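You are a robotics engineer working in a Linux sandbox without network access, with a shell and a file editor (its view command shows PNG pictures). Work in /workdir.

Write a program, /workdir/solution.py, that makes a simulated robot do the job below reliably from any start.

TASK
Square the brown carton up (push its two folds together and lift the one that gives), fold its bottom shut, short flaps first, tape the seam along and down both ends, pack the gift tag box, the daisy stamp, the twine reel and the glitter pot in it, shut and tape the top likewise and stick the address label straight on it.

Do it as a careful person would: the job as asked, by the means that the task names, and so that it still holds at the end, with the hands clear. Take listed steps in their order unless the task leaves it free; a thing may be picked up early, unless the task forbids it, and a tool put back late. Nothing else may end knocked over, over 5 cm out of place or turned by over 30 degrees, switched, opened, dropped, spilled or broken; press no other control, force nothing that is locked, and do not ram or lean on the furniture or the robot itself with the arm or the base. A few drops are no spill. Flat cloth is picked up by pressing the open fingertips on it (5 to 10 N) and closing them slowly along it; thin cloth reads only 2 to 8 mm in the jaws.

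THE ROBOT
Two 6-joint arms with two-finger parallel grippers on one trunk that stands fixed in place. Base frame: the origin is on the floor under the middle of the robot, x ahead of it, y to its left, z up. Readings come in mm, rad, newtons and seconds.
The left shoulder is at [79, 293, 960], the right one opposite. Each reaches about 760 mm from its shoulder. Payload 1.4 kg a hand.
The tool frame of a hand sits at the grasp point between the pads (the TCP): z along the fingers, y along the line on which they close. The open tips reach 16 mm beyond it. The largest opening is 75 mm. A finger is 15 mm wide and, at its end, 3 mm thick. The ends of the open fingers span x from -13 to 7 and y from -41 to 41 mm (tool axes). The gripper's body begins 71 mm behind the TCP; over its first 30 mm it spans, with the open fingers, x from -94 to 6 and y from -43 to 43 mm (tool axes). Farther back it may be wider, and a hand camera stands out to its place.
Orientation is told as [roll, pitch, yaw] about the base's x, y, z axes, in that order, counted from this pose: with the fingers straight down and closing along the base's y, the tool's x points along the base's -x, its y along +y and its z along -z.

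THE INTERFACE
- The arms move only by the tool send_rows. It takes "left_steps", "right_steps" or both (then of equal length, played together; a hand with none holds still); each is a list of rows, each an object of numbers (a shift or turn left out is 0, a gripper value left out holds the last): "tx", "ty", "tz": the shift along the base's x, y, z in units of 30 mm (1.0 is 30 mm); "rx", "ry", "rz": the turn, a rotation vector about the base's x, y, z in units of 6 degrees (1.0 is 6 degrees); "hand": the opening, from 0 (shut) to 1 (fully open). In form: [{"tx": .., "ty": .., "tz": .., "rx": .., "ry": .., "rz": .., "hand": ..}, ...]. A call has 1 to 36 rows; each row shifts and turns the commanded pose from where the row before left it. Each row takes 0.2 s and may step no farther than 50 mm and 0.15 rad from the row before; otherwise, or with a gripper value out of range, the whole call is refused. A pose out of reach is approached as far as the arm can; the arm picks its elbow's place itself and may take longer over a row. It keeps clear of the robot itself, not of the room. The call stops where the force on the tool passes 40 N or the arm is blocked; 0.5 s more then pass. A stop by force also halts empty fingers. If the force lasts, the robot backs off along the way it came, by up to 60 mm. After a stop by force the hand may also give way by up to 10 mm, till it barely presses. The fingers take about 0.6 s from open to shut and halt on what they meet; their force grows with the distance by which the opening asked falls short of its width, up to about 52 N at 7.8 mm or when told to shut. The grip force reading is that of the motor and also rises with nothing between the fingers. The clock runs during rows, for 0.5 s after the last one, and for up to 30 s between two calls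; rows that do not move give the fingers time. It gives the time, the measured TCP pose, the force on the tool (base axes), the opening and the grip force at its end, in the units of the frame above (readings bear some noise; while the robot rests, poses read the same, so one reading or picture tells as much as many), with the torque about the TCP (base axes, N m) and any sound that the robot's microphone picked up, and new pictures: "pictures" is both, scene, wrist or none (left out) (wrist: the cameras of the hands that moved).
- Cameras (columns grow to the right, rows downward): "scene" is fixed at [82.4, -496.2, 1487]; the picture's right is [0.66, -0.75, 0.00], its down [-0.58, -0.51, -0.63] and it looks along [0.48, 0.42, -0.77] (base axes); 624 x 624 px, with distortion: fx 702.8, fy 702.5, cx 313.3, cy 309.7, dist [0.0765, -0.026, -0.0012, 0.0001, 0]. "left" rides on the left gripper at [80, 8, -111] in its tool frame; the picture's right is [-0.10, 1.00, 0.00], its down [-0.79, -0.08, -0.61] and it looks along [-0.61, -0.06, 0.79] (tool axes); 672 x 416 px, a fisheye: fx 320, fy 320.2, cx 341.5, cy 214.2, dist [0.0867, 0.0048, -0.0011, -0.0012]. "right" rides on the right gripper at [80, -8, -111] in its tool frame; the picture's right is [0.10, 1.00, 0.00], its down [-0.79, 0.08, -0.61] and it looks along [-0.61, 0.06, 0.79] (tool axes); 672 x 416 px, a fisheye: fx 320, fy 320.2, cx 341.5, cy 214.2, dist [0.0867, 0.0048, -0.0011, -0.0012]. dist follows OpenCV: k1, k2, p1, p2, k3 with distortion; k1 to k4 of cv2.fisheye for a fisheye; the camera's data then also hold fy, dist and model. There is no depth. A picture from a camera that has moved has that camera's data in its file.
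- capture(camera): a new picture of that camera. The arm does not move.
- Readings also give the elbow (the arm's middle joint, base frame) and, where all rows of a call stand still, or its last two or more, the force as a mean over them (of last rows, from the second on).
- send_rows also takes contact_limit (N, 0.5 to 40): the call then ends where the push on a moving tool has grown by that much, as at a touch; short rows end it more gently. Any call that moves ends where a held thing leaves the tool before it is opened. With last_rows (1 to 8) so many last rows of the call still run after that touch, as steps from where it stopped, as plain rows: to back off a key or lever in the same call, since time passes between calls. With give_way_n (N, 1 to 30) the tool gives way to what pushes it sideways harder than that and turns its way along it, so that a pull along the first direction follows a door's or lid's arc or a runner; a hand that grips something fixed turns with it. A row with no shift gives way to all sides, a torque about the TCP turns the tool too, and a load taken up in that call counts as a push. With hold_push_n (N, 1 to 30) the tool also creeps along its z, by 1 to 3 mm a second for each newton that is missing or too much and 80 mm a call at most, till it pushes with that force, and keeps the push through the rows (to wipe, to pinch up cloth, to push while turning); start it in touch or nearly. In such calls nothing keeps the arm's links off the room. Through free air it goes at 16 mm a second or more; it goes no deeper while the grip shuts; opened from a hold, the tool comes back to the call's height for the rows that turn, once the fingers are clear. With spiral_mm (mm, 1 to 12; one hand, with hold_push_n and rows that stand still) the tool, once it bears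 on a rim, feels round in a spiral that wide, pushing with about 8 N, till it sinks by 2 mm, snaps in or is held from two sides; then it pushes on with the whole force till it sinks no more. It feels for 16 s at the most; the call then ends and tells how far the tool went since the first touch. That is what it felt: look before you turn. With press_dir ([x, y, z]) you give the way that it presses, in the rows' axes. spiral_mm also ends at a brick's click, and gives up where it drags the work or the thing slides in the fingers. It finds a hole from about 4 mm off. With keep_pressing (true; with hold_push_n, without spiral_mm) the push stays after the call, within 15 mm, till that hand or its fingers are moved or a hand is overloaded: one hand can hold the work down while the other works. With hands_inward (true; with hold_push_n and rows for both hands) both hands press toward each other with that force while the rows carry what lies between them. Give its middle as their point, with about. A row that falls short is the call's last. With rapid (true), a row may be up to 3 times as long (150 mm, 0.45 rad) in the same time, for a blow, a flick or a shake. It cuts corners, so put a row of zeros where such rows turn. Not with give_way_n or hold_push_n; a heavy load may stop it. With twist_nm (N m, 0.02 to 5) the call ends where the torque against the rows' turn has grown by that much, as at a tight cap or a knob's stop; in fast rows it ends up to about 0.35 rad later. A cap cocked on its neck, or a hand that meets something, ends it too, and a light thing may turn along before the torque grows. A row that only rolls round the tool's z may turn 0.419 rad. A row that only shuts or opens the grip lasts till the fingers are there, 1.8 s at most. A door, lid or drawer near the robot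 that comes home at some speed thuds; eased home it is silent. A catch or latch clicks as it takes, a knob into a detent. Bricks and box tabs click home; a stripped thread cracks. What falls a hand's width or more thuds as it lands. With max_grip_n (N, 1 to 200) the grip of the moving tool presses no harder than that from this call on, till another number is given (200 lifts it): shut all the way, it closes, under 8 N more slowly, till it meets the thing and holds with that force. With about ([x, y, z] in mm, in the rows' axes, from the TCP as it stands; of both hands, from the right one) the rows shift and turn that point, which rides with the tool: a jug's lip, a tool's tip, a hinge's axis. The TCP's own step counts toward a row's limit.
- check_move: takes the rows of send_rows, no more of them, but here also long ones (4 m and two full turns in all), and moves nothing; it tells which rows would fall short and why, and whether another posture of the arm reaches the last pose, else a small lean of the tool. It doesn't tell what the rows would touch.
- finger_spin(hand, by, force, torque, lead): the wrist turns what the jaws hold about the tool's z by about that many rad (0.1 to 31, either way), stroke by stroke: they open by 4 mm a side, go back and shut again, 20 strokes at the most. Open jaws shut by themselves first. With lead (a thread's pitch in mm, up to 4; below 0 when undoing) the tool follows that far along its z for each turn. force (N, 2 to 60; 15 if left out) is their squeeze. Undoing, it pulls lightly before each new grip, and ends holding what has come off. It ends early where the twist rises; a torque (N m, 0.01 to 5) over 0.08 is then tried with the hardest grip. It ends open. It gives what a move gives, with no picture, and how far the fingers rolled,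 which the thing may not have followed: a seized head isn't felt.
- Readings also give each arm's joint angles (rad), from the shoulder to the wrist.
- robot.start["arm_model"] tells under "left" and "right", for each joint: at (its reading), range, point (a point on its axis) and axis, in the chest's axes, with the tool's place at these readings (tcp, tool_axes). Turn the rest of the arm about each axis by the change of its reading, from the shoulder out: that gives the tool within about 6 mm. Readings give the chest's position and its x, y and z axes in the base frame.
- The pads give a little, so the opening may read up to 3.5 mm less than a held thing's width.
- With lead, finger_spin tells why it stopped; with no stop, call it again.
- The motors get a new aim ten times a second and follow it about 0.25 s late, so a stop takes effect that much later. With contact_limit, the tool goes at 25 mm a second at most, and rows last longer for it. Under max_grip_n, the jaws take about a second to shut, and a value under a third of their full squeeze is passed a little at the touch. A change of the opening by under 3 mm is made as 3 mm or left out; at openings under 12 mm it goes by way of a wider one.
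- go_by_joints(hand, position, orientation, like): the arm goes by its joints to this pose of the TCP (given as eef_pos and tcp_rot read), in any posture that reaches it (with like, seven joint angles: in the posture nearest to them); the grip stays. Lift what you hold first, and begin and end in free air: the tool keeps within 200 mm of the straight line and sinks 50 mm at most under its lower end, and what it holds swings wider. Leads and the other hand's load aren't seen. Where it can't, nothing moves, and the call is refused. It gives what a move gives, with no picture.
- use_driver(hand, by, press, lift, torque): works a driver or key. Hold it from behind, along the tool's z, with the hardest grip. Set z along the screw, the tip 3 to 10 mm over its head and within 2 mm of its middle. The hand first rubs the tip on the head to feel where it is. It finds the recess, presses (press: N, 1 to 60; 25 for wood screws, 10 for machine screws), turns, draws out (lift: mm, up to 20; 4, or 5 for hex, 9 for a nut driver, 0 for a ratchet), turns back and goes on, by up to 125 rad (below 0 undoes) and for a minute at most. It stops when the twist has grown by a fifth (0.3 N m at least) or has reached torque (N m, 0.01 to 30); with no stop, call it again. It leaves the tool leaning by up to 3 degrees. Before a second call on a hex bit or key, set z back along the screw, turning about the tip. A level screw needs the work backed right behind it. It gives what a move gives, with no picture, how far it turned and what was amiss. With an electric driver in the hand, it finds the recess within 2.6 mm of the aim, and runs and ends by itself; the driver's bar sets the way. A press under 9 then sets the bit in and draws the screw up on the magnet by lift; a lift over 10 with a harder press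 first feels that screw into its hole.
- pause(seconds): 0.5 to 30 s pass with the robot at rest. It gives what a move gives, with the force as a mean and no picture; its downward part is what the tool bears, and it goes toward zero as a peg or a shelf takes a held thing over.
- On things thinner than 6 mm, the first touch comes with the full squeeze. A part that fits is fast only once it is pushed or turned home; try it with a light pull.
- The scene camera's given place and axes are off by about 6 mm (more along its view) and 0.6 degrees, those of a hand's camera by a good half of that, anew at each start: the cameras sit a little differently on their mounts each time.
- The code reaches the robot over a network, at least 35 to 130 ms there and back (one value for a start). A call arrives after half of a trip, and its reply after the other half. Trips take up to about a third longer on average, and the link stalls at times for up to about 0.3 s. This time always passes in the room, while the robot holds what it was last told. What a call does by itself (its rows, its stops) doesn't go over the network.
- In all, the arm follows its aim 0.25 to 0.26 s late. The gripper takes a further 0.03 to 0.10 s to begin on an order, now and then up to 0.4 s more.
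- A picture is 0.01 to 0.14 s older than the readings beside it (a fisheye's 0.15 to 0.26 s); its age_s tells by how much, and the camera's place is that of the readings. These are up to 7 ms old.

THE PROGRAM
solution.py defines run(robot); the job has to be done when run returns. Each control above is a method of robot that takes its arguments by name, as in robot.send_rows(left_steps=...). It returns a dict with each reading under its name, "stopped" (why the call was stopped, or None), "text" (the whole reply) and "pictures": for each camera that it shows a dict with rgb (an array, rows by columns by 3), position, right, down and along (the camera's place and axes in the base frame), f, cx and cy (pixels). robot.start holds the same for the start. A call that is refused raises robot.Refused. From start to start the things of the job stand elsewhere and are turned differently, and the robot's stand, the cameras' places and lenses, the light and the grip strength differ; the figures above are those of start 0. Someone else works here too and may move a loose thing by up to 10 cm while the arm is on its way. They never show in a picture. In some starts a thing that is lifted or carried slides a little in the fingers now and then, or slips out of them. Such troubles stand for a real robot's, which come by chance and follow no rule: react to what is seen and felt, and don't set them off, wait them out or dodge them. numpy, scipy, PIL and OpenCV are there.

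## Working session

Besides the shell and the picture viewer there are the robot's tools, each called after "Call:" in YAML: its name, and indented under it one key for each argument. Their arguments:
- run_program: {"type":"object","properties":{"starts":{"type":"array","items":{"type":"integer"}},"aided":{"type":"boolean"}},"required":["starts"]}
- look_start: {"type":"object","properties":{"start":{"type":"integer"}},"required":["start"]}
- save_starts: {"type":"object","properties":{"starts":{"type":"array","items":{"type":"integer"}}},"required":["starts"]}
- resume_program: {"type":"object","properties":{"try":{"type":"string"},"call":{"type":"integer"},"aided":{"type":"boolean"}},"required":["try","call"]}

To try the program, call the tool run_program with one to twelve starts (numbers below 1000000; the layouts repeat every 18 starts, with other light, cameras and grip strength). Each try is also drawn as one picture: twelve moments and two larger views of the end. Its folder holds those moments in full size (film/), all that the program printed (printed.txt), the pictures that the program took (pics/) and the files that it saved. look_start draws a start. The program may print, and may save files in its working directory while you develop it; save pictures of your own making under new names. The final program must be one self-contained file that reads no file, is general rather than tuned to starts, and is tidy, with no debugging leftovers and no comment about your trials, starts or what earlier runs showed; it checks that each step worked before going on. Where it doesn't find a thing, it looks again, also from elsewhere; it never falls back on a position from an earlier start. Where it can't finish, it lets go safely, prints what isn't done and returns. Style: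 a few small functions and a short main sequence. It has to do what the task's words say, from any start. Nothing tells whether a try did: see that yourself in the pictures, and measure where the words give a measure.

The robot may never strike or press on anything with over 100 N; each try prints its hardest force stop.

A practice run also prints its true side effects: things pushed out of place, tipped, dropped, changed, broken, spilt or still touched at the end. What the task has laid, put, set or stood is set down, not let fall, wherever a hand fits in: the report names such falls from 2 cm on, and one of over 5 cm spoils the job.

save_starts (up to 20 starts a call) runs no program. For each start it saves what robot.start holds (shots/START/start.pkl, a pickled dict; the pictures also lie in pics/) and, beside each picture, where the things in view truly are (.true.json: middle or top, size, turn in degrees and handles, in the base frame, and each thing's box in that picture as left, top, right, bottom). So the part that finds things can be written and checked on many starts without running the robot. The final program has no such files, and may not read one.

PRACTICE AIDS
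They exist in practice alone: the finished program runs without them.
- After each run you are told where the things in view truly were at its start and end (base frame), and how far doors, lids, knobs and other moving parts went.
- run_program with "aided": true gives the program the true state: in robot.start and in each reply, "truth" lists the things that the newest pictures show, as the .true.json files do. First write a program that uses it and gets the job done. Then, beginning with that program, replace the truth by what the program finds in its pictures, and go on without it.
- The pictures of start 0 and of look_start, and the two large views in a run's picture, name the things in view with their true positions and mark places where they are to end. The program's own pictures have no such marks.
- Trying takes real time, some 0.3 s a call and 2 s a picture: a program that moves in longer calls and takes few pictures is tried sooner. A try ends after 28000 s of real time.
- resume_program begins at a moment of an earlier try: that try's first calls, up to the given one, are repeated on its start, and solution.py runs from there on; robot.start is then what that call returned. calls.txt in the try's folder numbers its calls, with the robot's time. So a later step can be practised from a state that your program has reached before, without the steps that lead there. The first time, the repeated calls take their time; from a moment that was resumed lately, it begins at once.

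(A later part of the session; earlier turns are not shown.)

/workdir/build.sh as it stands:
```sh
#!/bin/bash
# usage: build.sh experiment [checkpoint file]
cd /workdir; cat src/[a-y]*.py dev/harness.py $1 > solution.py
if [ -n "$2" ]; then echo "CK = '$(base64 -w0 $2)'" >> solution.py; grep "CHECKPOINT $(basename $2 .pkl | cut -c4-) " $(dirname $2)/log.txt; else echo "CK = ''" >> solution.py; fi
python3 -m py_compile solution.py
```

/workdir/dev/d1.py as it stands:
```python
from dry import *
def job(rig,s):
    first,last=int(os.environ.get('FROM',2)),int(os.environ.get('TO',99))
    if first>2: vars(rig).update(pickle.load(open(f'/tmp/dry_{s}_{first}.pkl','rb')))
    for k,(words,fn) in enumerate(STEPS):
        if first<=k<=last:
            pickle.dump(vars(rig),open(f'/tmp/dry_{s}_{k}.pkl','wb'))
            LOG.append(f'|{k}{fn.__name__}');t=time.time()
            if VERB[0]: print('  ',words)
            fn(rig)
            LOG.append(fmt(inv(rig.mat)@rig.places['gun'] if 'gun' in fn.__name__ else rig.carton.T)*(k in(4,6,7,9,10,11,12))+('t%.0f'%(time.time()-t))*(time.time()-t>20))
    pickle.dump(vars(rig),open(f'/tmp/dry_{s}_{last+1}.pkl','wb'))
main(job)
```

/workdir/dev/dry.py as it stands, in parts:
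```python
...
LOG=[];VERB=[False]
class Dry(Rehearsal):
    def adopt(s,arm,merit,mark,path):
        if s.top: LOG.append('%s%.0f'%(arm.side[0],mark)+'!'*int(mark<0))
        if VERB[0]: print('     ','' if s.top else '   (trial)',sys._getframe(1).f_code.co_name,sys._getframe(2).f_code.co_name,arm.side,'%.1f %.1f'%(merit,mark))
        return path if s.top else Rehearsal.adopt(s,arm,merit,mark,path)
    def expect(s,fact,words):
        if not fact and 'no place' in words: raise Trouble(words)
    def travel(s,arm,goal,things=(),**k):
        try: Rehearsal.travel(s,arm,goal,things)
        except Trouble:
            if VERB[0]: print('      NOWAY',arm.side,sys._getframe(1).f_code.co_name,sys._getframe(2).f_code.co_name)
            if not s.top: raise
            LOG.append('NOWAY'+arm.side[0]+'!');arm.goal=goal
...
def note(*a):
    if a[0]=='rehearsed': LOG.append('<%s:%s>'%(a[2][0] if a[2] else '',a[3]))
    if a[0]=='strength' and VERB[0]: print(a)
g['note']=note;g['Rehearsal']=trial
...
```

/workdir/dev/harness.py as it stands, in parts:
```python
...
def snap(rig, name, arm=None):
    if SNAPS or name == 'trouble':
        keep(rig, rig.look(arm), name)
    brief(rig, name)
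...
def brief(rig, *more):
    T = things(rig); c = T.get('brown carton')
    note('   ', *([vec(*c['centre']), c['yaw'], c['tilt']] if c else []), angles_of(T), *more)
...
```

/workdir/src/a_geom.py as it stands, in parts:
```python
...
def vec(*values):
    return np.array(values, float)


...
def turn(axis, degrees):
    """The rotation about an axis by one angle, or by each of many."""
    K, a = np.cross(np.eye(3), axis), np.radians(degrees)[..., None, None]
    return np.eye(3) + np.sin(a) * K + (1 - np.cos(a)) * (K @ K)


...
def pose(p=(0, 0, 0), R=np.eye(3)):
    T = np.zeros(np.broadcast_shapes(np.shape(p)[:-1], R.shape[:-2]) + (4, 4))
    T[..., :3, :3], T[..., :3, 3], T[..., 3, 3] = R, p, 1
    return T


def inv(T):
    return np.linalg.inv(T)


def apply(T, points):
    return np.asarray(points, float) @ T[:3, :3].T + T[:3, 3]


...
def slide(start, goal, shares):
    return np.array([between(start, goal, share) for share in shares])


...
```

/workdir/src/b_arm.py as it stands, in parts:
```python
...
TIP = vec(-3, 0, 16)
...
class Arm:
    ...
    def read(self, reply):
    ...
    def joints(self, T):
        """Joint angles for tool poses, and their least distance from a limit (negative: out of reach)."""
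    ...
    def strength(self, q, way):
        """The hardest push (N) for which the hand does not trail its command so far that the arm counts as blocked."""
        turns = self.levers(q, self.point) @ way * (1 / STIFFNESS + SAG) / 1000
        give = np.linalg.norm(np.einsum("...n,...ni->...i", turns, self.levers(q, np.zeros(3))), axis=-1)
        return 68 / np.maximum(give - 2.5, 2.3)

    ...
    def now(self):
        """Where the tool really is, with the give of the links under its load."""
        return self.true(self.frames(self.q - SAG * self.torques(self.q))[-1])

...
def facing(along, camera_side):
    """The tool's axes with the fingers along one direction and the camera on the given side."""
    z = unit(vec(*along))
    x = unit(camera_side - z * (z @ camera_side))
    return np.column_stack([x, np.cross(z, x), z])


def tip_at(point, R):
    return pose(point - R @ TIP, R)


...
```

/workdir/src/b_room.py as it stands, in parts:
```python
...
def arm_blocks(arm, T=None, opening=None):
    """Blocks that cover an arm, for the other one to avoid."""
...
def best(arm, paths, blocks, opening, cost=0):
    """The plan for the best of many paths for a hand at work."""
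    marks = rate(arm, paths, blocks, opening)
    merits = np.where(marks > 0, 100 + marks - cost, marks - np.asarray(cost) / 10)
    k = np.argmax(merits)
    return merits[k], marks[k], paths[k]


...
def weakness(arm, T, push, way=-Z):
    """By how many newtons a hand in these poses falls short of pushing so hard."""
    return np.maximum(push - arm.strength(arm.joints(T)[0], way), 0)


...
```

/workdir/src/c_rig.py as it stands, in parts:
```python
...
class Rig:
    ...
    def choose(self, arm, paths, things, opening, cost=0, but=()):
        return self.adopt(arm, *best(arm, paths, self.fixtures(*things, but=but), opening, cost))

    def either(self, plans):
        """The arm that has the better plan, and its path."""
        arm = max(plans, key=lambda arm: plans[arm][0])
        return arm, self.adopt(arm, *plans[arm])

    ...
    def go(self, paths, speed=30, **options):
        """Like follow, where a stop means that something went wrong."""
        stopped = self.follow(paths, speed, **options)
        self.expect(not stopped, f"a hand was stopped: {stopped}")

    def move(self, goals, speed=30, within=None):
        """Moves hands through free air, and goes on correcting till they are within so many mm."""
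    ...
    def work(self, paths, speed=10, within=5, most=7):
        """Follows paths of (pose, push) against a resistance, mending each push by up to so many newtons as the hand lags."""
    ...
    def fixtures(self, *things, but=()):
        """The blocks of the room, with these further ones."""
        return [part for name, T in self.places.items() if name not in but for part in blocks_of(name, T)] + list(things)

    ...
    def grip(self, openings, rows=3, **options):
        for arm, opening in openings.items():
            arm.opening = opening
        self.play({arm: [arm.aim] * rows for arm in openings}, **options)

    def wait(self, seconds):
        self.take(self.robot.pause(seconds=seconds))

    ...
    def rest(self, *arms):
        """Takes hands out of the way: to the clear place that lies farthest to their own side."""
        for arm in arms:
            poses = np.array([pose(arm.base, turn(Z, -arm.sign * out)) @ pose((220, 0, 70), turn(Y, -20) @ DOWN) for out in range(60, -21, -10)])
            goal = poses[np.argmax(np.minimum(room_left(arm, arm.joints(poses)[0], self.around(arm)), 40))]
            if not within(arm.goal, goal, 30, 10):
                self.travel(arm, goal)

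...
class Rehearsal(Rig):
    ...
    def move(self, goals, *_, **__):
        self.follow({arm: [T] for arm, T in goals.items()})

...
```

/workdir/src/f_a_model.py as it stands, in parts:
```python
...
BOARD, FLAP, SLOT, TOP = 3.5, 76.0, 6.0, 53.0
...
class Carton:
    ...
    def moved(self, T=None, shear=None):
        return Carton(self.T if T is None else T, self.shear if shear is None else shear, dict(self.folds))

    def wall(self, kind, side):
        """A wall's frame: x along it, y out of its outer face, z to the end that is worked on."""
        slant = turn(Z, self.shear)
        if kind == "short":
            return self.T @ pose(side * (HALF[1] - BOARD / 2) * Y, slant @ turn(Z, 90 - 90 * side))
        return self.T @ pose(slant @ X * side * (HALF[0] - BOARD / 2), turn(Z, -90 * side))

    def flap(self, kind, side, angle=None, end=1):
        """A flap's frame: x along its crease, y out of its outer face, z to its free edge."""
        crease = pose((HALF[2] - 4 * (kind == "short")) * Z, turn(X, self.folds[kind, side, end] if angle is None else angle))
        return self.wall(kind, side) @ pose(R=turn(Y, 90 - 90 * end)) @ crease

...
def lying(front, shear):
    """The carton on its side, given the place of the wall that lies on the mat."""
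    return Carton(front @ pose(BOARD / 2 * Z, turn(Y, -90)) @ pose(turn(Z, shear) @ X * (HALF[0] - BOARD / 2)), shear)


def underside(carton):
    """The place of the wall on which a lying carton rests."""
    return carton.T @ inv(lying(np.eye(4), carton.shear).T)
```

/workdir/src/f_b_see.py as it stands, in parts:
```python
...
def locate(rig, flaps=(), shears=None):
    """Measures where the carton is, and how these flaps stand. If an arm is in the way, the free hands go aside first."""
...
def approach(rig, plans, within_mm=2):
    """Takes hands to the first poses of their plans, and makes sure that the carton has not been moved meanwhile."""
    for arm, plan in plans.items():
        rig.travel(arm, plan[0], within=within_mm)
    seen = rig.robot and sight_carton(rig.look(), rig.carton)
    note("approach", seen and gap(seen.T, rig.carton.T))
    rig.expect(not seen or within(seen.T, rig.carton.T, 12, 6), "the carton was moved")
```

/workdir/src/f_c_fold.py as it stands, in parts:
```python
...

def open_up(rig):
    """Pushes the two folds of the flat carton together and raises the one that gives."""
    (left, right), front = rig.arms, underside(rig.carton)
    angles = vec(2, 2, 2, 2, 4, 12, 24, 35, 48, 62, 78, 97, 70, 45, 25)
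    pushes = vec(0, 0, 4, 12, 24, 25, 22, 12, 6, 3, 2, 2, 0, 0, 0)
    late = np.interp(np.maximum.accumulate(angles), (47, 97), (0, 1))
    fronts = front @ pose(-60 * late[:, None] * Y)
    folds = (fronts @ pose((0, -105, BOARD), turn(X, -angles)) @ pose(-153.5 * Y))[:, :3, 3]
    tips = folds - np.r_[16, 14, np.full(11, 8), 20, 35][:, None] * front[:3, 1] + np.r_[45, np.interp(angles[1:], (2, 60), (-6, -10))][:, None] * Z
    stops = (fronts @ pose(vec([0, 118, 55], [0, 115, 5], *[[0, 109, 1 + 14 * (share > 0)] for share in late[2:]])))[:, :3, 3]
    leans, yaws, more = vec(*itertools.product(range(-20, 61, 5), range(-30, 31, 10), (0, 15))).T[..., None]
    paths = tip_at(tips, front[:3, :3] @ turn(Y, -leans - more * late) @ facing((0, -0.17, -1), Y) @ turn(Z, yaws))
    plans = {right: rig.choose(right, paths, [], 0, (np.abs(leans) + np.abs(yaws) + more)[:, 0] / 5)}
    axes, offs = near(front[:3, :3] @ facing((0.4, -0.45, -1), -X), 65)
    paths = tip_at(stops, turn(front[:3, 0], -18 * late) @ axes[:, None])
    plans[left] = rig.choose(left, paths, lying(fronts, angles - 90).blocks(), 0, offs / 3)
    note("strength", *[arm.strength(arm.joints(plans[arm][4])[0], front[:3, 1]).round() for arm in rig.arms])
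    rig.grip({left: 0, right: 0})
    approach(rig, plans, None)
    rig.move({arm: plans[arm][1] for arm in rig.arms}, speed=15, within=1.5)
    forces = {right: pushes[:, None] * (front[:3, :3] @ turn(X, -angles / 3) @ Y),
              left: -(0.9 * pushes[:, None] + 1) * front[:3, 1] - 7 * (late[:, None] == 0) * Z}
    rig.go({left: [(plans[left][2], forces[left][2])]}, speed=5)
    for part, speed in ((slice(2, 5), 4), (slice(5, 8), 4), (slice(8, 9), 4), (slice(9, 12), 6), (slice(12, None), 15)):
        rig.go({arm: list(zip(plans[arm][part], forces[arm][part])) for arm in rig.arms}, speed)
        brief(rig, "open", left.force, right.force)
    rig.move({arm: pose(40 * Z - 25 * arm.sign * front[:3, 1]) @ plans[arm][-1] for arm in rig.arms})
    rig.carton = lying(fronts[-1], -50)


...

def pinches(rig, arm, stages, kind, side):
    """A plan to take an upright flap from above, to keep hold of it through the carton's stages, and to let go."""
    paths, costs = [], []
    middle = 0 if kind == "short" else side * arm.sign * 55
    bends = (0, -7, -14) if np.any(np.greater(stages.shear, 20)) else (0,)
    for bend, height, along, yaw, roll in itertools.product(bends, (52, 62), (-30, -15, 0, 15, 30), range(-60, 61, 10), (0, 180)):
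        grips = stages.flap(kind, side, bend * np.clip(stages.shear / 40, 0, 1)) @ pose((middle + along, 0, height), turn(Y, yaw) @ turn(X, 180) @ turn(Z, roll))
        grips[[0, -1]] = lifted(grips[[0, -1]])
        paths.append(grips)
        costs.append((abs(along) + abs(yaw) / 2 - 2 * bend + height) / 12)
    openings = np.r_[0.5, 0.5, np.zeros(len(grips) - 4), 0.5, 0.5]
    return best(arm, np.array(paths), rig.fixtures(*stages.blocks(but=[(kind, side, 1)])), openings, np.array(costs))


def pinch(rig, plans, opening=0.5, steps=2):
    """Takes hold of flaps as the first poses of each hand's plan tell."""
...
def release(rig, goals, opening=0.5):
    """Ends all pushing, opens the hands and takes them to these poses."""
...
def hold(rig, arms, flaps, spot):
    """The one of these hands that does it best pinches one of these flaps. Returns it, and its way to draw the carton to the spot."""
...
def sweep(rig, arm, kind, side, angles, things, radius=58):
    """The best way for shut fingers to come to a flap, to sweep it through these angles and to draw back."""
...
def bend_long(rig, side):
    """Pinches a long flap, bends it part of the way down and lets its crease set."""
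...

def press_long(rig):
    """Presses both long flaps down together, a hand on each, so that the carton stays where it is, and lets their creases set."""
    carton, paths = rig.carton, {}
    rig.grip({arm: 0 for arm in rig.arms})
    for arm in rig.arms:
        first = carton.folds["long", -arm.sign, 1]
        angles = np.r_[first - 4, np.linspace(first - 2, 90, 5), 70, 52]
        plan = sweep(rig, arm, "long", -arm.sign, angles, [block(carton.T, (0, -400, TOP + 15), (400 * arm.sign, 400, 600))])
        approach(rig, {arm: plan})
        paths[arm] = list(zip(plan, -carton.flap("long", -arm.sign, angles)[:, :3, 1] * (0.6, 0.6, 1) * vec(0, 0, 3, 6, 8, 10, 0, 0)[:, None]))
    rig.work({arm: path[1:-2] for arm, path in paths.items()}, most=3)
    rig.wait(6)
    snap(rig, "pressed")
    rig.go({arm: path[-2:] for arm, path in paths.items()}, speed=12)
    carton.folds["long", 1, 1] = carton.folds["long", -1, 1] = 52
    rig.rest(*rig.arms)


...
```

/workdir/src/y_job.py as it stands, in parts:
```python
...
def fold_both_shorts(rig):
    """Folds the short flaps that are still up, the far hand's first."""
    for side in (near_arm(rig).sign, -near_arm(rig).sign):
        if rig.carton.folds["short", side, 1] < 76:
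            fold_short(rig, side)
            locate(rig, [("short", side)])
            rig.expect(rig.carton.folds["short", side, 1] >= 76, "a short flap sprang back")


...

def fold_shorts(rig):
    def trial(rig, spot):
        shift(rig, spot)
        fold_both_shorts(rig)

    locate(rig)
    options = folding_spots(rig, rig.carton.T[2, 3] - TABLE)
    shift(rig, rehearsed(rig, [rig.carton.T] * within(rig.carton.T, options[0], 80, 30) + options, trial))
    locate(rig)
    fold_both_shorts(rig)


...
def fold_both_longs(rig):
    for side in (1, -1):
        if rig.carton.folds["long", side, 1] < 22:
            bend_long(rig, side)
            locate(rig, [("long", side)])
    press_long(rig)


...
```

```bash
cd /workdir; cp -r src v/src_093; python3 - <<'E'
import re
def sub(f,a,b):
    s=open(f).read(); assert s.count(a)==1,(f,a,s.count(a)); open(f,'w').write(s.replace(a,b))
sub('src/b_arm.py','return 68 / np.maximum(give - 2.5, 2.3)','return 76 / np.maximum(give - 2.5, 2.5)')
s=open('src/f_c_fold.py').read()
a=s.index('def open_up');b=s.index('def pinches')
new='''def plan_opening(rig, angles):
    """The ways of a hand at each fold as the carton opens by these angles, and the places of the wall that stays on the mat."""
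    (left, right), front = rig.arms, underside(rig.carton)
    late = np.interp(np.maximum.accumulate(angles), (47, 97), (0, 1))
    fronts = front @ pose(-60 * late[:, None] * Y)
    folds = (fronts @ pose((0, -105, BOARD), turn(X, -angles)) @ pose(-153.5 * Y))[:, :3, 3]
    tips = folds - np.r_[16, 14, np.full(11, 8), 20, 35][:, None] * front[:3, 1] + np.r_[45, np.interp(angles[1:], (2, 60), (-6, -10))][:, None] * Z
    leans, yaws, more, overs = vec(*itertools.product(range(-20, 61, 5), range(-30, 31, 10), (0, 15), (10, 18))).T[..., None]
    paths = tip_at(tips, front[:3, :3] @ turn(Y, -leans - more * late) @ turn(X, -overs) @ facing(-Z, Y) @ turn(Z, yaws))
    costs = (np.abs(leans) + np.abs(yaws) + more)[:, 0] / 5 + 2 * weakness(right, paths[:, 4], 28, front[:3, 1])
    plans = {right: rig.choose(right, paths, [], 0, costs)}
    stops = (fronts @ pose(vec([0, 118, 55], [0, 113, 4], *[[0, 106, 15 * (share > 0)] for share in late[2:]])))[:, :3, 3]
    leans, unders, yaws = vec(*itertools.product(range(5, 51, 5), range(15, 41, 5), range(-45, 46, 15))).T[..., None]
    paths = tip_at(stops, front[:3, :3] @ turn(X, -18 * late) @ turn(Y, -leans) @ turn(X, -unders) @ facing(-Z, -X) @ turn(Z, yaws))
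    costs = (np.abs(leans - 15) + 2 * np.abs(unders - 30) + np.abs(yaws))[:, 0] / 5 + 2 * weakness(left, paths[:, 4], 24, front[:3, 1])
    plans[left] = rig.choose(left, paths, lying(fronts, angles - 90).blocks(), 0, costs)
    return plans, fronts


def open_up(rig):
    """Pushes the two folds of the flat carton together and raises the one that gives."""
    angles = vec(2, 2, 2, 3, 5, 12, 24, 35, 48, 62, 78, 97, 70, 45, 25)
    (left, right), (plans, fronts) = rig.arms, plan_opening(rig, angles)
    inward = fronts[0, :3, 1]
    most = min(arm.strength(arm.joints(plans[arm][4])[0], inward) + 4 * (arm is left) for arm in rig.arms)
    note("strength", *[arm.strength(arm.joints(plans[arm][4])[0], inward).round() for arm in rig.arms])
    rig.adopt(right, 0, (most - 22) / 2, None)
    pushes = np.minimum(vec(0, 0, 4, 14, 28, 28, 22, 12, 6, 3, 2, 2, 0, 0, 0), most)[:, None]
    forces = {right: pushes * (fronts[0, :3, :3] @ turn(X, -angles / 3) @ Y), left: -(0.9 * pushes + 1) * inward - 7 * (pushes > 5) * Z - 7 * (pushes == 4) * Z}

    def advance(steps, speed):
        rig.go({arm: list(zip(plans[arm][steps], forces[arm][steps])) for arm in rig.arms}, speed)
        brief(rig, "open", left.force, right.force, "%.1f" % np.linalg.norm(apply(left.now(), TIP) - apply(right.now(), TIP)))
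        return np.linalg.norm(apply(left.now(), TIP) - apply(right.now(), TIP))

    rig.grip({left: 0, right: 0})
    approach(rig, plans, None)
    rig.move({arm: plans[arm][1] for arm in rig.arms}, speed=15, within=1.5)
    rig.go({left: [(plans[left][2], forces[left][2])]}, speed=5)
    advance([2, 3], 4)
    for _ in range(3):
        opened = advance([4] * 15, 4) - advance([5] * 8 + [6], 4) > 4
        if opened:
            break
    for steps, speed in (([7, 8], 4), ([9, 10, 11], 6), ([12, 13, 14], 15)) if opened else (([4, 3, 2, 1], 6),):
        advance(steps, speed)
    rig.move({arm: pose(40 * Z - 25 * arm.sign * inward) @ arm.goal for arm in rig.arms})
    rig.expect(opened, "the carton's folds did not give")
    rig.carton = lying(fronts[-1], -50)


def stand_up(rig, goal):
    """Takes the lying carton by its upper flap and rolls it upright over its far lower edge."""
    carton = rig.carton
    edge = pose((inv(carton.T) @ carton.flap("long", -1, end=-1) @ pose(FLAP * Z * (carton.folds["long", -1, -1] < 45)))[:3, 3])
    tilts, lifts = vec(0, 0, 0, 12, 25, 38, 48, 58, 68, 79, 90, 90, 90), vec(0, 0, 0, 0, 0, 0, 4, 8, 12, 14, 14, 0, 0)
    start = carton.T @ edge @ pose(R=turn(Y, 90))
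    stages = carton.moved(pose(lifts[:, None] * Z) @ slide(start, goal @ edge, np.minimum(tilts / 75, 1)) @ pose(R=turn(Y, tilts - 90)) @ inv(edge))
    paths, costs = [], []
    for first, last, along, yaw, roll in itertools.product((-15, -25, -35, -45), (-10, 0, 10), (-40, 0, 40), range(-50, 51, 10), (0, 180)):
        flaps = stages.flap("long", 1, first + (last - first) * tilts / 90)
        flaps[:3] = pose(vec([-45, 0, 8], [-10, 0, -0.5 * abs(first)], [0, 0, 0]) @ start[:3, :3].T) @ flaps[:3]
        flaps[-1] = flaps[-1] @ pose((0, 0, 65))
        paths.append(flaps @ pose((along, 0, 42), turn(Y, yaw) @ turn(X, 180) @ turn(Z, roll)))
        costs.append((abs(first) + abs(last) + abs(along) / 2 + abs(yaw) / 2) / 12)
    blocks, openings = rig.fixtures(*stages.blocks(but=[("long", 1, 1)])), np.r_[0.8, 0.8, np.zeros(9), 0.6, 0.6]
    arm, plan = rig.either({arm: best(arm, np.array(paths), blocks, openings, np.array(costs)) for arm in rig.arms})
    rig.rest(rig.other(arm))
    pinch(rig, {arm: plan}, 0.8, 3)
    rig.go({arm: plan[3:-2]}, speed=12)
    snap(rig, "raised")
    rig.go({arm: [plan[-2], (plan[-2], -2 * Z)]}, speed=8)
    snap(rig, "stood")
    carton.T = goal
    release(rig, {arm: plan[-1]}, 0.6)


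'''
s=s[:a]+new+s[b:]
a=s.index('def fold_short');b=s.index('def press_long')
new='''def bend(rig, kind, side):
    """Pinches a flap, bends it part of the way down and lets its crease set."""
    carton, first = rig.carton, rig.carton.folds[kind, side, 1]
    angles, folded = vec(first, first, 20, 40, 56, 32, 32), carton.moved()
    folded.folds[kind, side, 1] = angles
    places = list(itertools.product(range(-60, 61, 30) if kind == "long" else range(-40, 41, 20), range(-50, 51, 10)))
    places += [(end * 92, end * yaw) for end in (1, -1) for yaw in range(0, 91, 10) if kind == "long"]
    grips = np.array([pose((along, 0, 61), turn(Y, yaw) @ turn(X, 180) @ turn(Z, roll)) for along, yaw in places for roll in (0, 180)])
    paths = carton.flap(kind, side, angles) @ grips[:, None] @ pose(-np.r_[45, np.zeros(5), 45][:, None] * Z)
    blocks = rig.fixtures(*folded.blocks(but=[(kind, side, 1)]))
    costs = np.abs(grips[:, 0, 3]) / 10 * (kind == "short")
    arm, plan = rig.either({arm: best(arm, paths, blocks, np.r_[0.45, 0.45, 0, 0, 0, 0.35, 0.35], costs) for arm in rig.arms})
    rig.rest(rig.other(arm))
    pinch(rig, {arm: plan}, 0.45)
    arm.point = apply(inv(plan[1]) @ carton.flap(kind, side), (0, 0, 0))
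    rig.go({arm: [(T, -6 * Z) for T in plan[1:5]]}, speed=12)
    rig.wait(6)
    snap(rig, "bent")
    rig.go({arm: [(plan[5], -4 * Z)]}, speed=12)
    carton.folds[kind, side, 1] = 32
    release(rig, {arm: plan[-1]}, 0.35)


def fold_short(rig, side):
    """Sweeps a short flap down into the carton and lets its crease set, while the other hand holds the carton."""
    carton, arm, other = rig.carton, rig.arms[side < 0], rig.arms[side > 0]
    _, holding = hold(rig, [other], [("short", -side)] if carton.folds["short", -side, 1] < 20 else [("long", 1), ("long", -1)], carton.T)
    first = carton.folds["short", side, 1]
    angles = np.r_[first, np.linspace(first, 150, 10), 112, 90]
    plan = sweep(rig, arm, "short", side, angles, arm_blocks(other))
    rig.grip({arm: 0})
    rig.travel(arm, plan[0], within=2)
    pushes = -carton.flap("short", side, angles)[:, :3, 1] * np.interp(angles - first, (0, 15 + first, 90), (0, 3.5, 4.5))[:, None]
    backing = 2 * carton.wall("short", side)[:3, 1] * (first < 20) - pushes * (1, 1, 0) - 11 * Z
    rig.work({arm: list(zip(plan, pushes))[1:-2], other: [(other.goal, push) for push in backing[1:-2]]})
    rig.wait(5)
    snap(rig, "folded")
    rig.go({arm: plan[-2:], other: [other.goal] * 2}, speed=12)
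    carton.folds["short", side, 1] = 88
    rig.rest(arm)
    release(rig, {other: holding[-1]})


'''
s=s[:a]+new+s[b:]
open('src/f_c_fold.py','w').write(s)
sub('src/y_job.py','bend_long(rig, side)','bend(rig, "long", side)')
sub('src/y_job.py','''        if rig.carton.folds["short", side, 1] < 76:
''','''        if rig.carton.folds["short", side, 1] < 20 and not rig.packed:
            bend(rig, "short", side)
            locate(rig, [("short", side)])
        if rig.carton.folds["short", side, 1] < 76:
''')
sub('dev/dry.py',"if a[0]=='strength' and VERB[0]: print(a)","if a[0]=='strength' and sys._getframe(1).f_locals['rig'].top: LOG.append('S%d/%d'%a[1:])")
E
cd dev; time FROM=2 TO=5 OMP_NUM_THREADS=1 python3 d1.py all 2>&1 | sort -n
```

```text
0 |2erect <0:1.2> r6 l3 S20/27 r1  |3stand <0:2.4> r2  |4square_up <5:0.6> l1 r6 (401,-99,23) |5fold_shorts <6:0.6> r1 r9 l4 r2 l12 r3  cpu25
1 |2erect <0:2.0> r6 l2 S23/30 r2  |3stand TROUBLE there is no place where the hands can do the work cpu4
2 |2erect <0:0.4> r2 l0 S24/30 r3  |3stand <0:2.5> r2  |4square_up <7:0.6> l2 r6 (397,-83,25) |5fold_shorts <8:0.6> r1 r9 l3 r2 l12 r3  cpu32
3 |2erect <1:1.9> r7 r5 l2 S24/26 r2  |3stand <0:4.2> l4  |4square_up <10:1.7> l2 r6 (383,-115,22) |5fold_shorts <0:1.7> r2 r9 l3 r2 l12 r3  cpu17
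4 |2erect <1:-1.4> r7 r4 l1 S18/19 r-1!  |3stand <2:2.2> r2  |4square_up <4:0.6> l3 r6 (437,-130,16) |5fold_shorts <11:0.6> r9 r1 r9 l2 r2 l12 r5  cpu33
5 |2erect TROUBLE there is no place where the hands can do the work cpu4
6 |2erect <0:0.5> r1 l1 S23/23 r1  |3stand <0:5.2> l5  |4square_up <12:0.7> l1 r6 (382,-108,23) |5fold_shorts <0:1.6> r2 r9 l3 r2 l12 r3  cpu25
7 |2erect <1:1.0> r8 r6 l1 S21/24 r1  |3stand <0:2.6> r3  |4square_up <5:1.0> l4 r6 (404,-123,19) |5fold_shorts <6:1.0> r1 r9 l4 r2 l12 r3  cpu28
8 |2erect <0:0.5> r6 l0 S21/24 r1  |3stand <0:1.6> r2  |4square_up <8:1.9> l2 r6 (382,-135,19) |5fold_shorts <0:1.9> r2 r9 l4 r2 l12 r3  cpu19
9 |2erect <1:2.9> r8 r5 l3 S27/28 r3  |3stand <0:2.2> r2  |4square_up <5:0.6> l2 r6 (404,-84,24) |5fold_shorts <13:1.7> r9 r2 r9 l3 r2 l12 r3  cpu35
10 |2erect <0:1.0> r6 l1 S22/28 r2  |3stand TROUBLE there is no place where the hands can do the work cpu4
11 |2erect <2:0.4> r7 r5 l2 S24/23 r0  |3stand <0:4.4> l4  |4square_up <8:0.6> l4 r6 (419,-134,17) |5fold_shorts <9:0.6> r1 r9 l4 r2 l12 r3  cpu29
12 |2erect <1:0.7> r8 r2 l1 S24/29 r3  |3stand <0:5.3> l5  |4square_up <7:0.6> l2 r6 (398,-78,25) |5fold_shorts <8:0.6> r1 r9 l3 r2 l12 r3  cpu31
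13 |2erect TROUBLE there is no place where the hands can do the work cpu4
14 |2erect TROUBLE there is no place where the hands can do the work cpu3
15 |2erect <1:-0.3> r7 r6 l2 S22/21 r-0!  |3stand <0:4.1> l4  |4square_up <11:1.2> l2 r6 (420,-164,13) |5fold_shorts <12:1.2> r1 r9 l2 r2 l11 r5  cpu33
16 |2erect <0:1.0> r6 l1 S23/24 r1  |3stand <0:3.6> l4  |4square_up <13:1.4> l1 r6 (364,-125,22) |5fold_shorts <0:2.1> r2 r9 l3 r2 l12 r3  cpu21
17 |2erect <0:0.5> r6 l0 S21/23 r1  |3stand <0:2.2> r2  |4square_up <8:1.4> l4 r6 (398,-126,19) |5fold_shorts <9:1.4> r1 r9 l4 r2 l12 r3  cpu27
real	3m12.997s
user	6m9.668s
sys	0m1.261s
```

```bash
cd /workdir; echo "STOP=5" > dev/x.py; ./build.sh dev/x.py
```

```text
(no output)
```

Call:
run_program:
  starts: [0,3,16,17]
  aided: true

```text
start 0: the program ran to its end; ended at 342 s after 197 calls; force stops 0; side effects: none; picture: runs/093_start0/film.png
truly, at the start (base frame, mm): gift tag box middle [473.0, 194.0, 758.0], turned -92.0 degrees; brown carton inside top [452.0, -91.0, 818.0], turned -107.0 degrees; daisy stamp middle [387.0, 120.0, 756.0], turned -92.0 degrees; twine reel middle [390.0, 204.0, 761.0], turned -92.0 degrees; glitter pot middle [471.0, 109.0, 761.0], turned -92.0 degrees; address label middle [620.0, 174.0, 815.0], turned -88.0 degrees; picking tray middle [430.0, 160.0, 746.0], turned -92.0 degrees; brown carton back bottom flap middle [365.0, -221.0, 751.0], turned to 0.0 degrees (shut 90.0, open 0.0); brown carton front bottom flap middle [410.0, -78.0, 742.0], turned to 0.0 degrees (shut 90.0, open 0.0); brown carton left bottom flap middle [422.0, -50.0, 748.0], turned to 0.0 degrees (shut 90.0, open 0.0); brown carton right bottom flap middle [360.0, -251.0,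 744.0], turned to -0.0 degrees (shut 90.0, open 0.0); label feeder middle [646.0, 175.0, 777.0], turned -88.0 degrees; brown carton back wall middle [450.0, -247.0, 751.0], turned to 178.0 degrees (shut 90.0, open 0.0); brown carton left wall middle [503.0, -75.0, 748.0], turned to 2.0 degrees (shut 90.0, open 0.0); brown carton right wall middle [441.0, -276.0, 744.0], turned to 2.0 degrees (shut 90.0, open 0.0); brown carton left top flap middle [584.0, -101.0, 748.0], turned to 0.0 degrees (shut 90.0, open 0.0)
truly, at the end (base frame, mm): brown carton middle [310.0, -126.0, 866.0], turned -75.0 degrees; gift tag box middle [474.0, 194.0, 758.0], turned -92.0 degrees; brown carton inside top [384.0, -107.0, 911.0], turned -75.0 degrees; daisy stamp middle [387.0, 120.0, 756.0], turned -92.0 degrees; twine reel middle [390.0, 204.0, 761.0], turned -92.0 degrees; glitter pot middle [470.0, 109.0, 761.0], turned -92.0 degrees; address label middle [620.0, 174.0, 815.0], turned -88.0 degrees; brown carton right bottom flap middle [411.0, -213.0, 951.0], turned to 1.2 degrees (shut 90.0, open 0.0); picking tray middle [430.0, 161.0, 746.0], turned -92.0 degrees; brown carton front bottom flap middle [309.0, -126.0, 955.0], turned to -1.4 degrees (shut 90.0, open 0.0); brown carton right wall middle [412.0, -214.0, 866.0], turned to 87.1 degrees (shut 90.0, open 0.0); brown carton left wall middle [358.0, -7.0, 866.0], turned to 87.1 degrees (shut 90.0, open 0.0); brown carton left bottom flap middle [365.0, -40.0, 895.0], turned to 118.6 degrees (shut 90.0, open 0.0); brown carton right top flap middle [411.0, -213.0, 782.0], turned to 1.0 degrees (shut 90.0, open 0.0); brown carton left top flap middle [358.0, -7.0, 782.0], turned to 0.8 degrees (shut 90.0, open 0.0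); blue tape gun middle [511.0, -474.0, 769.0], turned 6.0 degrees
truly, parts that move: brown carton back bottom flap turns from 90 (shut) to 0 (open) degrees: 0 at the start, -16.3 to 7.8 on the way, 1 at the end; brown carton front bottom flap turns from 90 (shut) to 0 (open) degrees: 0 at the start, -4.6 to 0.2 on the way, -1.4 at the end; brown carton left bottom flap turns from 90 (shut) to 0 (open) degrees: 0 at the start, -6.3 to 155.1 on the way, 118.6 at the end; brown carton right bottom flap turns from 90 (shut) to 0 (open) degrees: -0 at the start, -10.9 to 3.2 on the way, 1.2 at the end; brown carton back wall turns from 90 (shut) to 0 (open) degrees: 178 at the start, 45 to 178 on the way, 92.9 at the end; brown carton left wall turns from 90 (shut) to 0 (open) degrees: 2 at the start, 2 to 135 on the way, 87.1 at the end; brown carton right wall turns from 90 (shut) to 0 (open) degrees: 2 at the start, 2 to 135 on the way, 87.1 at the end; brown carton left top flap turns from 90 (shut) to 0 (open) degrees: 0 at the start, -1.3 to 0.8 on the way, 0.8 at the end
Trouble: the carton is not to be seen as it should stand.
Trouble: the carton is not to be seen as it should stand.
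Trouble: the carton is not to be seen as it should stand.
GAVE UP 5 fold the bottom's short flaps

start 3: the program ran to its end; ended at 480 s after 275 calls; force stops 0; side effects: none; picture: runs/093_start3/film.png
truly, at the start (base frame, mm): brown carton middle [495.0, -74.0, 742.0], turned -98.0 degrees; gift tag box middle [490.0, 202.0, 758.0], turned -87.0 degrees; brown carton inside top [451.0, -68.0, 818.0], turned -98.0 degrees; daisy stamp middle [409.0, 122.0, 756.0], turned -87.0 degrees; twine reel middle [405.0, 205.0, 761.0], turned -87.0 degrees; glitter pot middle [494.0, 118.0, 761.0], turned -87.0 degrees; address label middle [614.0, 152.0, 815.0], turned -89.0 degrees; picking tray middle [449.0, 165.0, 746.0], turned -87.0 degrees; brown carton back bottom flap middle [387.0, -211.0, 751.0], turned to 0.0 degrees (shut 90.0, open 0.0); brown carton front bottom flap middle [407.0, -62.0, 742.0], turned to 0.0 degrees (shut 90.0, open 0.0); brown carton left bottom flap middle [415.0, -33.0, 748.0], turned to 0.0 degrees (shut 90.0, open 0.0); brown carton right bottom flap middle [387.0, -241.0, 744.0], turned to -0.0 degrees (shut 90.0, open 0.0); brown carton back wall middle [475.0, -223.0, 751.0], turned to 178.0 degrees (shut 90.0, open 0.0); brown carton left wall middle [499.0, -44.0, 748.0], turned to 2.0 degrees (shut 90.0, open 0.0); brown carton right wall middle [471.0, -253.0, 744.0], turned to 2.0 degrees (shut 90.0, open 0.0); label feeder middle [640.0, 153.0, 777.0], turned -89.0 degrees
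truly, at the end (base frame, mm): brown carton middle [340.0, -125.0, 866.0], turned -62.0 degrees; brown carton inside top [408.0, -89.0, 911.0], turned -62.0 degrees; glitter pot middle [494.0, 118.0, 761.0], turned -87.0 degrees; address label middle [614.0, 152.0, 815.0], turned -89.0 degrees; brown carton front bottom flap middle [340.0, -125.0, 955.0], turned to -0.2 degrees (shut 90.0, open 0.0); brown carton left bottom flap middle [376.0, -32.0, 912.0], turned to 91.1 degrees (shut 90.0, open 0.0); brown carton left wall middle [360.0, 2.0, 866.0], turned to 87.4 degrees (shut 90.0, open 0.0); brown carton back bottom flap middle [479.0, -59.0, 955.0], turned to 0.7 degrees (shut 90.0, open 0.0); brown carton right bottom flap middle [443.0, -152.0, 911.0], turned to 93.0 degrees (shut 90.0, open 0.0); brown carton back wall middle [479.0, -59.0, 866.0], turned to 92.6 degrees (shut 90.0, open 0.0); brown carton right wall middle [460.0, -187.0, 866.0], turned to 87.4 degrees (shut 90.0, open 0.0); brown carton front top flap middle [341.0, -125.0, 778.0], turned to 0.4 degrees (shut 90.0, open 0.0); brown carton left top flap middle [360.0, 3.0, 782.0], turned to -0.7 degrees (shut 90.0, open 0.0); brown carton back top flap middle [478.0, -60.0, 778.0], turned to 1.1 degrees (shut 90.0, open 0.0); brown carton right top flap middle [459.0, -186.0, 782.0], turned to 0.8 degrees (shut 90.0, open 0.0); picking tray middle [449.0, 165.0, 746.0], turned -87.0 degrees
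truly, parts that move: brown carton back bottom flap turns from 90 (shut) to 0 (open) degrees: 0 at the start, -17 to 10.3 on the way, 0.7 at the end; brown carton front bottom flap turns from 90 (shut) to 0 (open) degrees: 0 at the start, -4.7 to 0.2 on the way, -0.2 at the end; brown carton left bottom flap turns from 90 (shut) to 0 (open) degrees: 0 at the start, -3.1 to 151.7 on the way, 91.1 at the end; brown carton right bottom flap turns from 90 (shut) to 0 (open) degrees: -0 at the start, -7.4 to 149.6 on the way, 93 at the end; brown carton back wall turns from 90 (shut) to 0 (open) degrees: 178 at the start, 45 to 178 on the way, 92.6 at the end; brown carton left wall turns from 90 (shut) to 0 (open) degrees: 2 at the start, 2 to 135 on the way, 87.4 at the end; brown carton right wall turns from 90 (shut) to 0 (open) degrees: 2 at the start, 2 to 135 on the way, 87.4 at the end; brown carton right top flap turns from 90 (shut) to 0 (open) degrees: -0 at the start, -0 to 1.1 on the way, 0.8 at the end
Trouble: a hand was stopped: stopped in row 10 (right hand): the arm was blocked; the commanded pose is now the measured one.
done up to 6

start 16: the program ran to its end; ended at 402 s after 223 calls; force stops 0; side effects: none; picture: runs/093_start16/film.png
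truly, at the start (base frame, mm): brown carton middle [425.0, -140.0, 742.0], turned -90.0 degrees; gift tag box middle [422.0, 160.0, 758.0], turned -90.0 degrees; brown carton inside top [380.0, -140.0, 818.0], turned -90.0 degrees; daisy stamp middle [338.0, 83.0, 756.0], turned -90.0 degrees; twine reel middle [338.0, 167.0, 761.0], turned -90.0 degrees; glitter pot middle [422.0, 75.0, 761.0], turned -90.0 degrees; address label middle [579.0, 105.0, 815.0], turned -90.0 degrees; brown carton left bottom flap middle [340.0, -110.0, 748.0], turned to 0.0 degrees (shut 90.0, open 0.0); brown carton front bottom flap middle [336.0, -140.0, 742.0], turned to 0.0 degrees (shut 90.0, open 0.0); picking tray middle [380.0, 125.0, 746.0], turned -90.0 degrees; brown carton left wall middle [425.0, -110.0, 748.0], turned to 2.0 degrees (shut 90.0, open 0.0); brown carton back bottom flap middle [336.0, -290.0, 751.0], turned to 0.0 degrees (shut 90.0, open 0.0); brown carton left top flap middle [510.0, -110.0, 748.0], turned to 0.0 degrees (shut 90.0, open 0.0); brown carton back wall middle [425.0, -290.0, 751.0], turned to 178.0 degrees (shut 90.0, open 0.0); brown carton front top flap middle [514.0, -140.0, 742.0], turned to 0.0 degrees (shut 90.0, open 0.0); brown carton right bottom flap middle [340.0, -320.0, 744.0], turned to -0.0 degrees (shut 90.0, open 0.0)
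truly, at the end (base frame, mm): brown carton middle [328.0, -159.0, 866.0], turned -66.0 degrees; gift tag box middle [422.0, 161.0, 758.0], turned -90.0 degrees; brown carton inside top [398.0, -128.0, 911.0], turned -66.0 degrees; daisy stamp middle [338.0, 84.0, 756.0], turned -90.0 degrees; twine reel middle [338.0, 168.0, 761.0], turned -90.0 degrees; glitter pot middle [422.0, 76.0, 761.0], turned -90.0 degrees; address label middle [579.0, 105.0, 815.0], turned -90.0 degrees; brown carton front bottom flap middle [327.0, -159.0, 955.0], turned to -0.8 degrees (shut 90.0, open 0.0); brown carton left bottom flap middle [370.0, -69.0, 912.0], turned to 91.7 degrees (shut 90.0, open 0.0); brown carton left wall middle [357.0, -33.0, 866.0], turned to 87.4 degrees (shut 90.0, open 0.0); brown carton back bottom flap middle [474.0, -102.0, 955.0], turned to -5.4 degrees (shut 90.0, open 0.0); brown carton right bottom flap middle [429.0, -193.0, 914.0], turned to 88.7 degrees (shut 90.0, open 0.0); brown carton back wall middle [471.0, -103.0, 866.0], turned to 92.6 degrees (shut 90.0, open 0.0); brown carton right wall middle [443.0, -229.0, 866.0], turned to 87.4 degrees (shut 90.0, open 0.0); brown carton front top flap middle [328.0, -159.0, 778.0], turned to -0.7 degrees (shut 90.0, open 0.0); brown carton left top flap middle [357.0, -33.0, 782.0], turned to -0.4 degrees (shut 90.0, open 0.0)
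truly, parts that move: brown carton left bottom flap turns from 90 (shut) to 0 (open) degrees: 0 at the start, -5.9 to 152.4 on the way, 91.7 at the end; brown carton front bottom flap turns from 90 (shut) to 0 (open) degrees: 0 at the start, -4.1 to 0.1 on the way, -0.8 at the end; brown carton left wall turns from 90 (shut) to 0 (open) degrees: 2 at the start, 2 to 135 on the way, 87.4 at the end; brown carton back bottom flap turns from 90 (shut) to 0 (open) degrees: 0 at the start, -17.9 to 0 on the way, -5.4 at the end; brown carton left top flap turns from 90 (shut) to 0 (open) degrees: 0 at the start, -0.4 to 0 on the way, -0.4 at the end; brown carton back wall turns from 90 (shut) to 0 (open) degrees: 178 at the start, 45 to 178 on the way, 92.6 at the end; brown carton front top flap turns from 90 (shut) to 0 (open) degrees: 0 at the start, -1.9 to 1.5 on the way, -0.7 at the end; brown carton right bottom flap turns from 90 (shut) to 0 (open) degrees: -0 at the start, -2.3 to 145.3 on the way, 88.7 at the end
done up to 6

start 17: the program ran to its end; ended at 469 s after 252 calls; force stops 0; side effects: none; picture: runs/093_start17/film.png
truly, at the start (base frame, mm): brown carton middle [425.0, -140.0, 742.0], turned -90.0 degrees; gift tag box middle [422.0, 160.0, 758.0], turned -90.0 degrees; brown carton inside top [380.0, -140.0, 818.0], turned -90.0 degrees; daisy stamp middle [338.0, 83.0, 756.0], turned -90.0 degrees; twine reel middle [338.0, 167.0, 761.0], turned -90.0 degrees; glitter pot middle [422.0, 75.0, 761.0], turned -90.0 degrees; address label middle [579.0, 105.0, 815.0], turned -90.0 degrees; picking tray middle [380.0, 125.0, 746.0], turned -90.0 degrees; brown carton front bottom flap middle [336.0, -140.0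, 742.0], turned to 0.0 degrees (shut 90.0, open 0.0); brown carton back bottom flap middle [336.0, -290.0, 751.0], turned to 0.0 degrees (shut 90.0, open 0.0); brown carton left bottom flap middle [340.0, -110.0, 748.0], turned to 0.0 degrees (shut 90.0, open 0.0); brown carton back wall middle [425.0, -290.0, 751.0], turned to 178.0 degrees (shut 90.0, open 0.0); brown carton left wall middle [425.0, -110.0, 748.0], turned to 2.0 degrees (shut 90.0, open 0.0); brown carton right bottom flap middle [340.0, -320.0, 744.0], turned to -0.0 degrees (shut 90.0, open 0.0); brown carton right wall middle [425.0, -320.0, 744.0], turned to 2.0 degrees (shut 90.0, open 0.0); brown carton front top flap middle [514.0, -140.0, 742.0], turned to 0.0 degrees (shut 90.0, open 0.0)
truly, at the end (base frame, mm): brown carton middle [369.0, -147.0, 866.0], turned -67.0 degrees; gift tag box middle [422.0, 160.0, 758.0], turned -90.0 degrees; brown carton inside top [440.0, -117.0, 911.0], turned -67.0 degrees; daisy stamp middle [338.0, 83.0, 756.0], turned -90.0 degrees; twine reel middle [338.0, 167.0, 761.0], turned -90.0 degrees; glitter pot middle [422.0, 75.0, 761.0], turned -90.0 degrees; address label middle [579.0, 105.0, 815.0], turned -90.0 degrees; brown carton front bottom flap middle [369.0, -147.0, 955.0], turned to -0.6 degrees (shut 90.0, open 0.0); brown carton left bottom flap middle [414.0, -58.0, 913.0], turned to 90.6 degrees (shut 90.0, open 0.0); brown carton left wall middle [400.0, -22.0, 866.0], turned to 87.4 degrees (shut 90.0, open 0.0); brown carton back bottom flap middle [516.0, -93.0, 955.0], turned to -3.4 degrees (shut 90.0, open 0.0); brown carton right bottom flap middle [470.0, -183.0, 916.0], turned to 85.4 degrees (shut 90.0, open 0.0); brown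 carton back wall middle [514.0, -94.0, 866.0], turned to 92.6 degrees (shut 90.0, open 0.0); brown carton right wall middle [483.0, -219.0, 866.0], turned to 87.4 degrees (shut 90.0, open 0.0); brown carton front top flap middle [370.0, -147.0, 778.0], turned to 0.4 degrees (shut 90.0, open 0.0); brown carton left top flap middle [400.0, -21.0, 782.0], turned to -1.1 degrees (shut 90.0, open 0.0)
truly, parts that move: brown carton front bottom flap turns from 90 (shut) to 0 (open) degrees: 0 at the start, -3.7 to 1.5 on the way, -0.6 at the end; brown carton back bottom flap turns from 90 (shut) to 0 (open) degrees: 0 at the start, -14.9 to 3.1 on the way, -3.4 at the end; brown carton left bottom flap turns from 90 (shut) to 0 (open) degrees: 0 at the start, -6.7 to 155.1 on the way, 90.6 at the end; brown carton back wall turns from 90 (shut) to 0 (open) degrees: 178 at the start, 45 to 178 on the way, 92.6 at the end; brown carton left wall turns from 90 (shut) to 0 (open) degrees: 2 at the start, 2 to 135 on the way, 87.4 at the end; brown carton right bottom flap turns from 90 (shut) to 0 (open) degrees: -0 at the start, -2.3 to 143.1 on the way, 85.4 at the end; brown carton right wall turns from 90 (shut) to 0 (open) degrees: 2 at the start, 2 to 135 on the way, 87.4 at the end; brown carton front top flap turns from 90 (shut) to 0 (open) degrees: 0 at the start, -1 to 1.4 on the way, 0.4 at the end
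Trouble: a hand was stopped at work: stopped in row 1 (left hand): the arm was blocked; the commanded pose is now the measured one.
done up to 6
```

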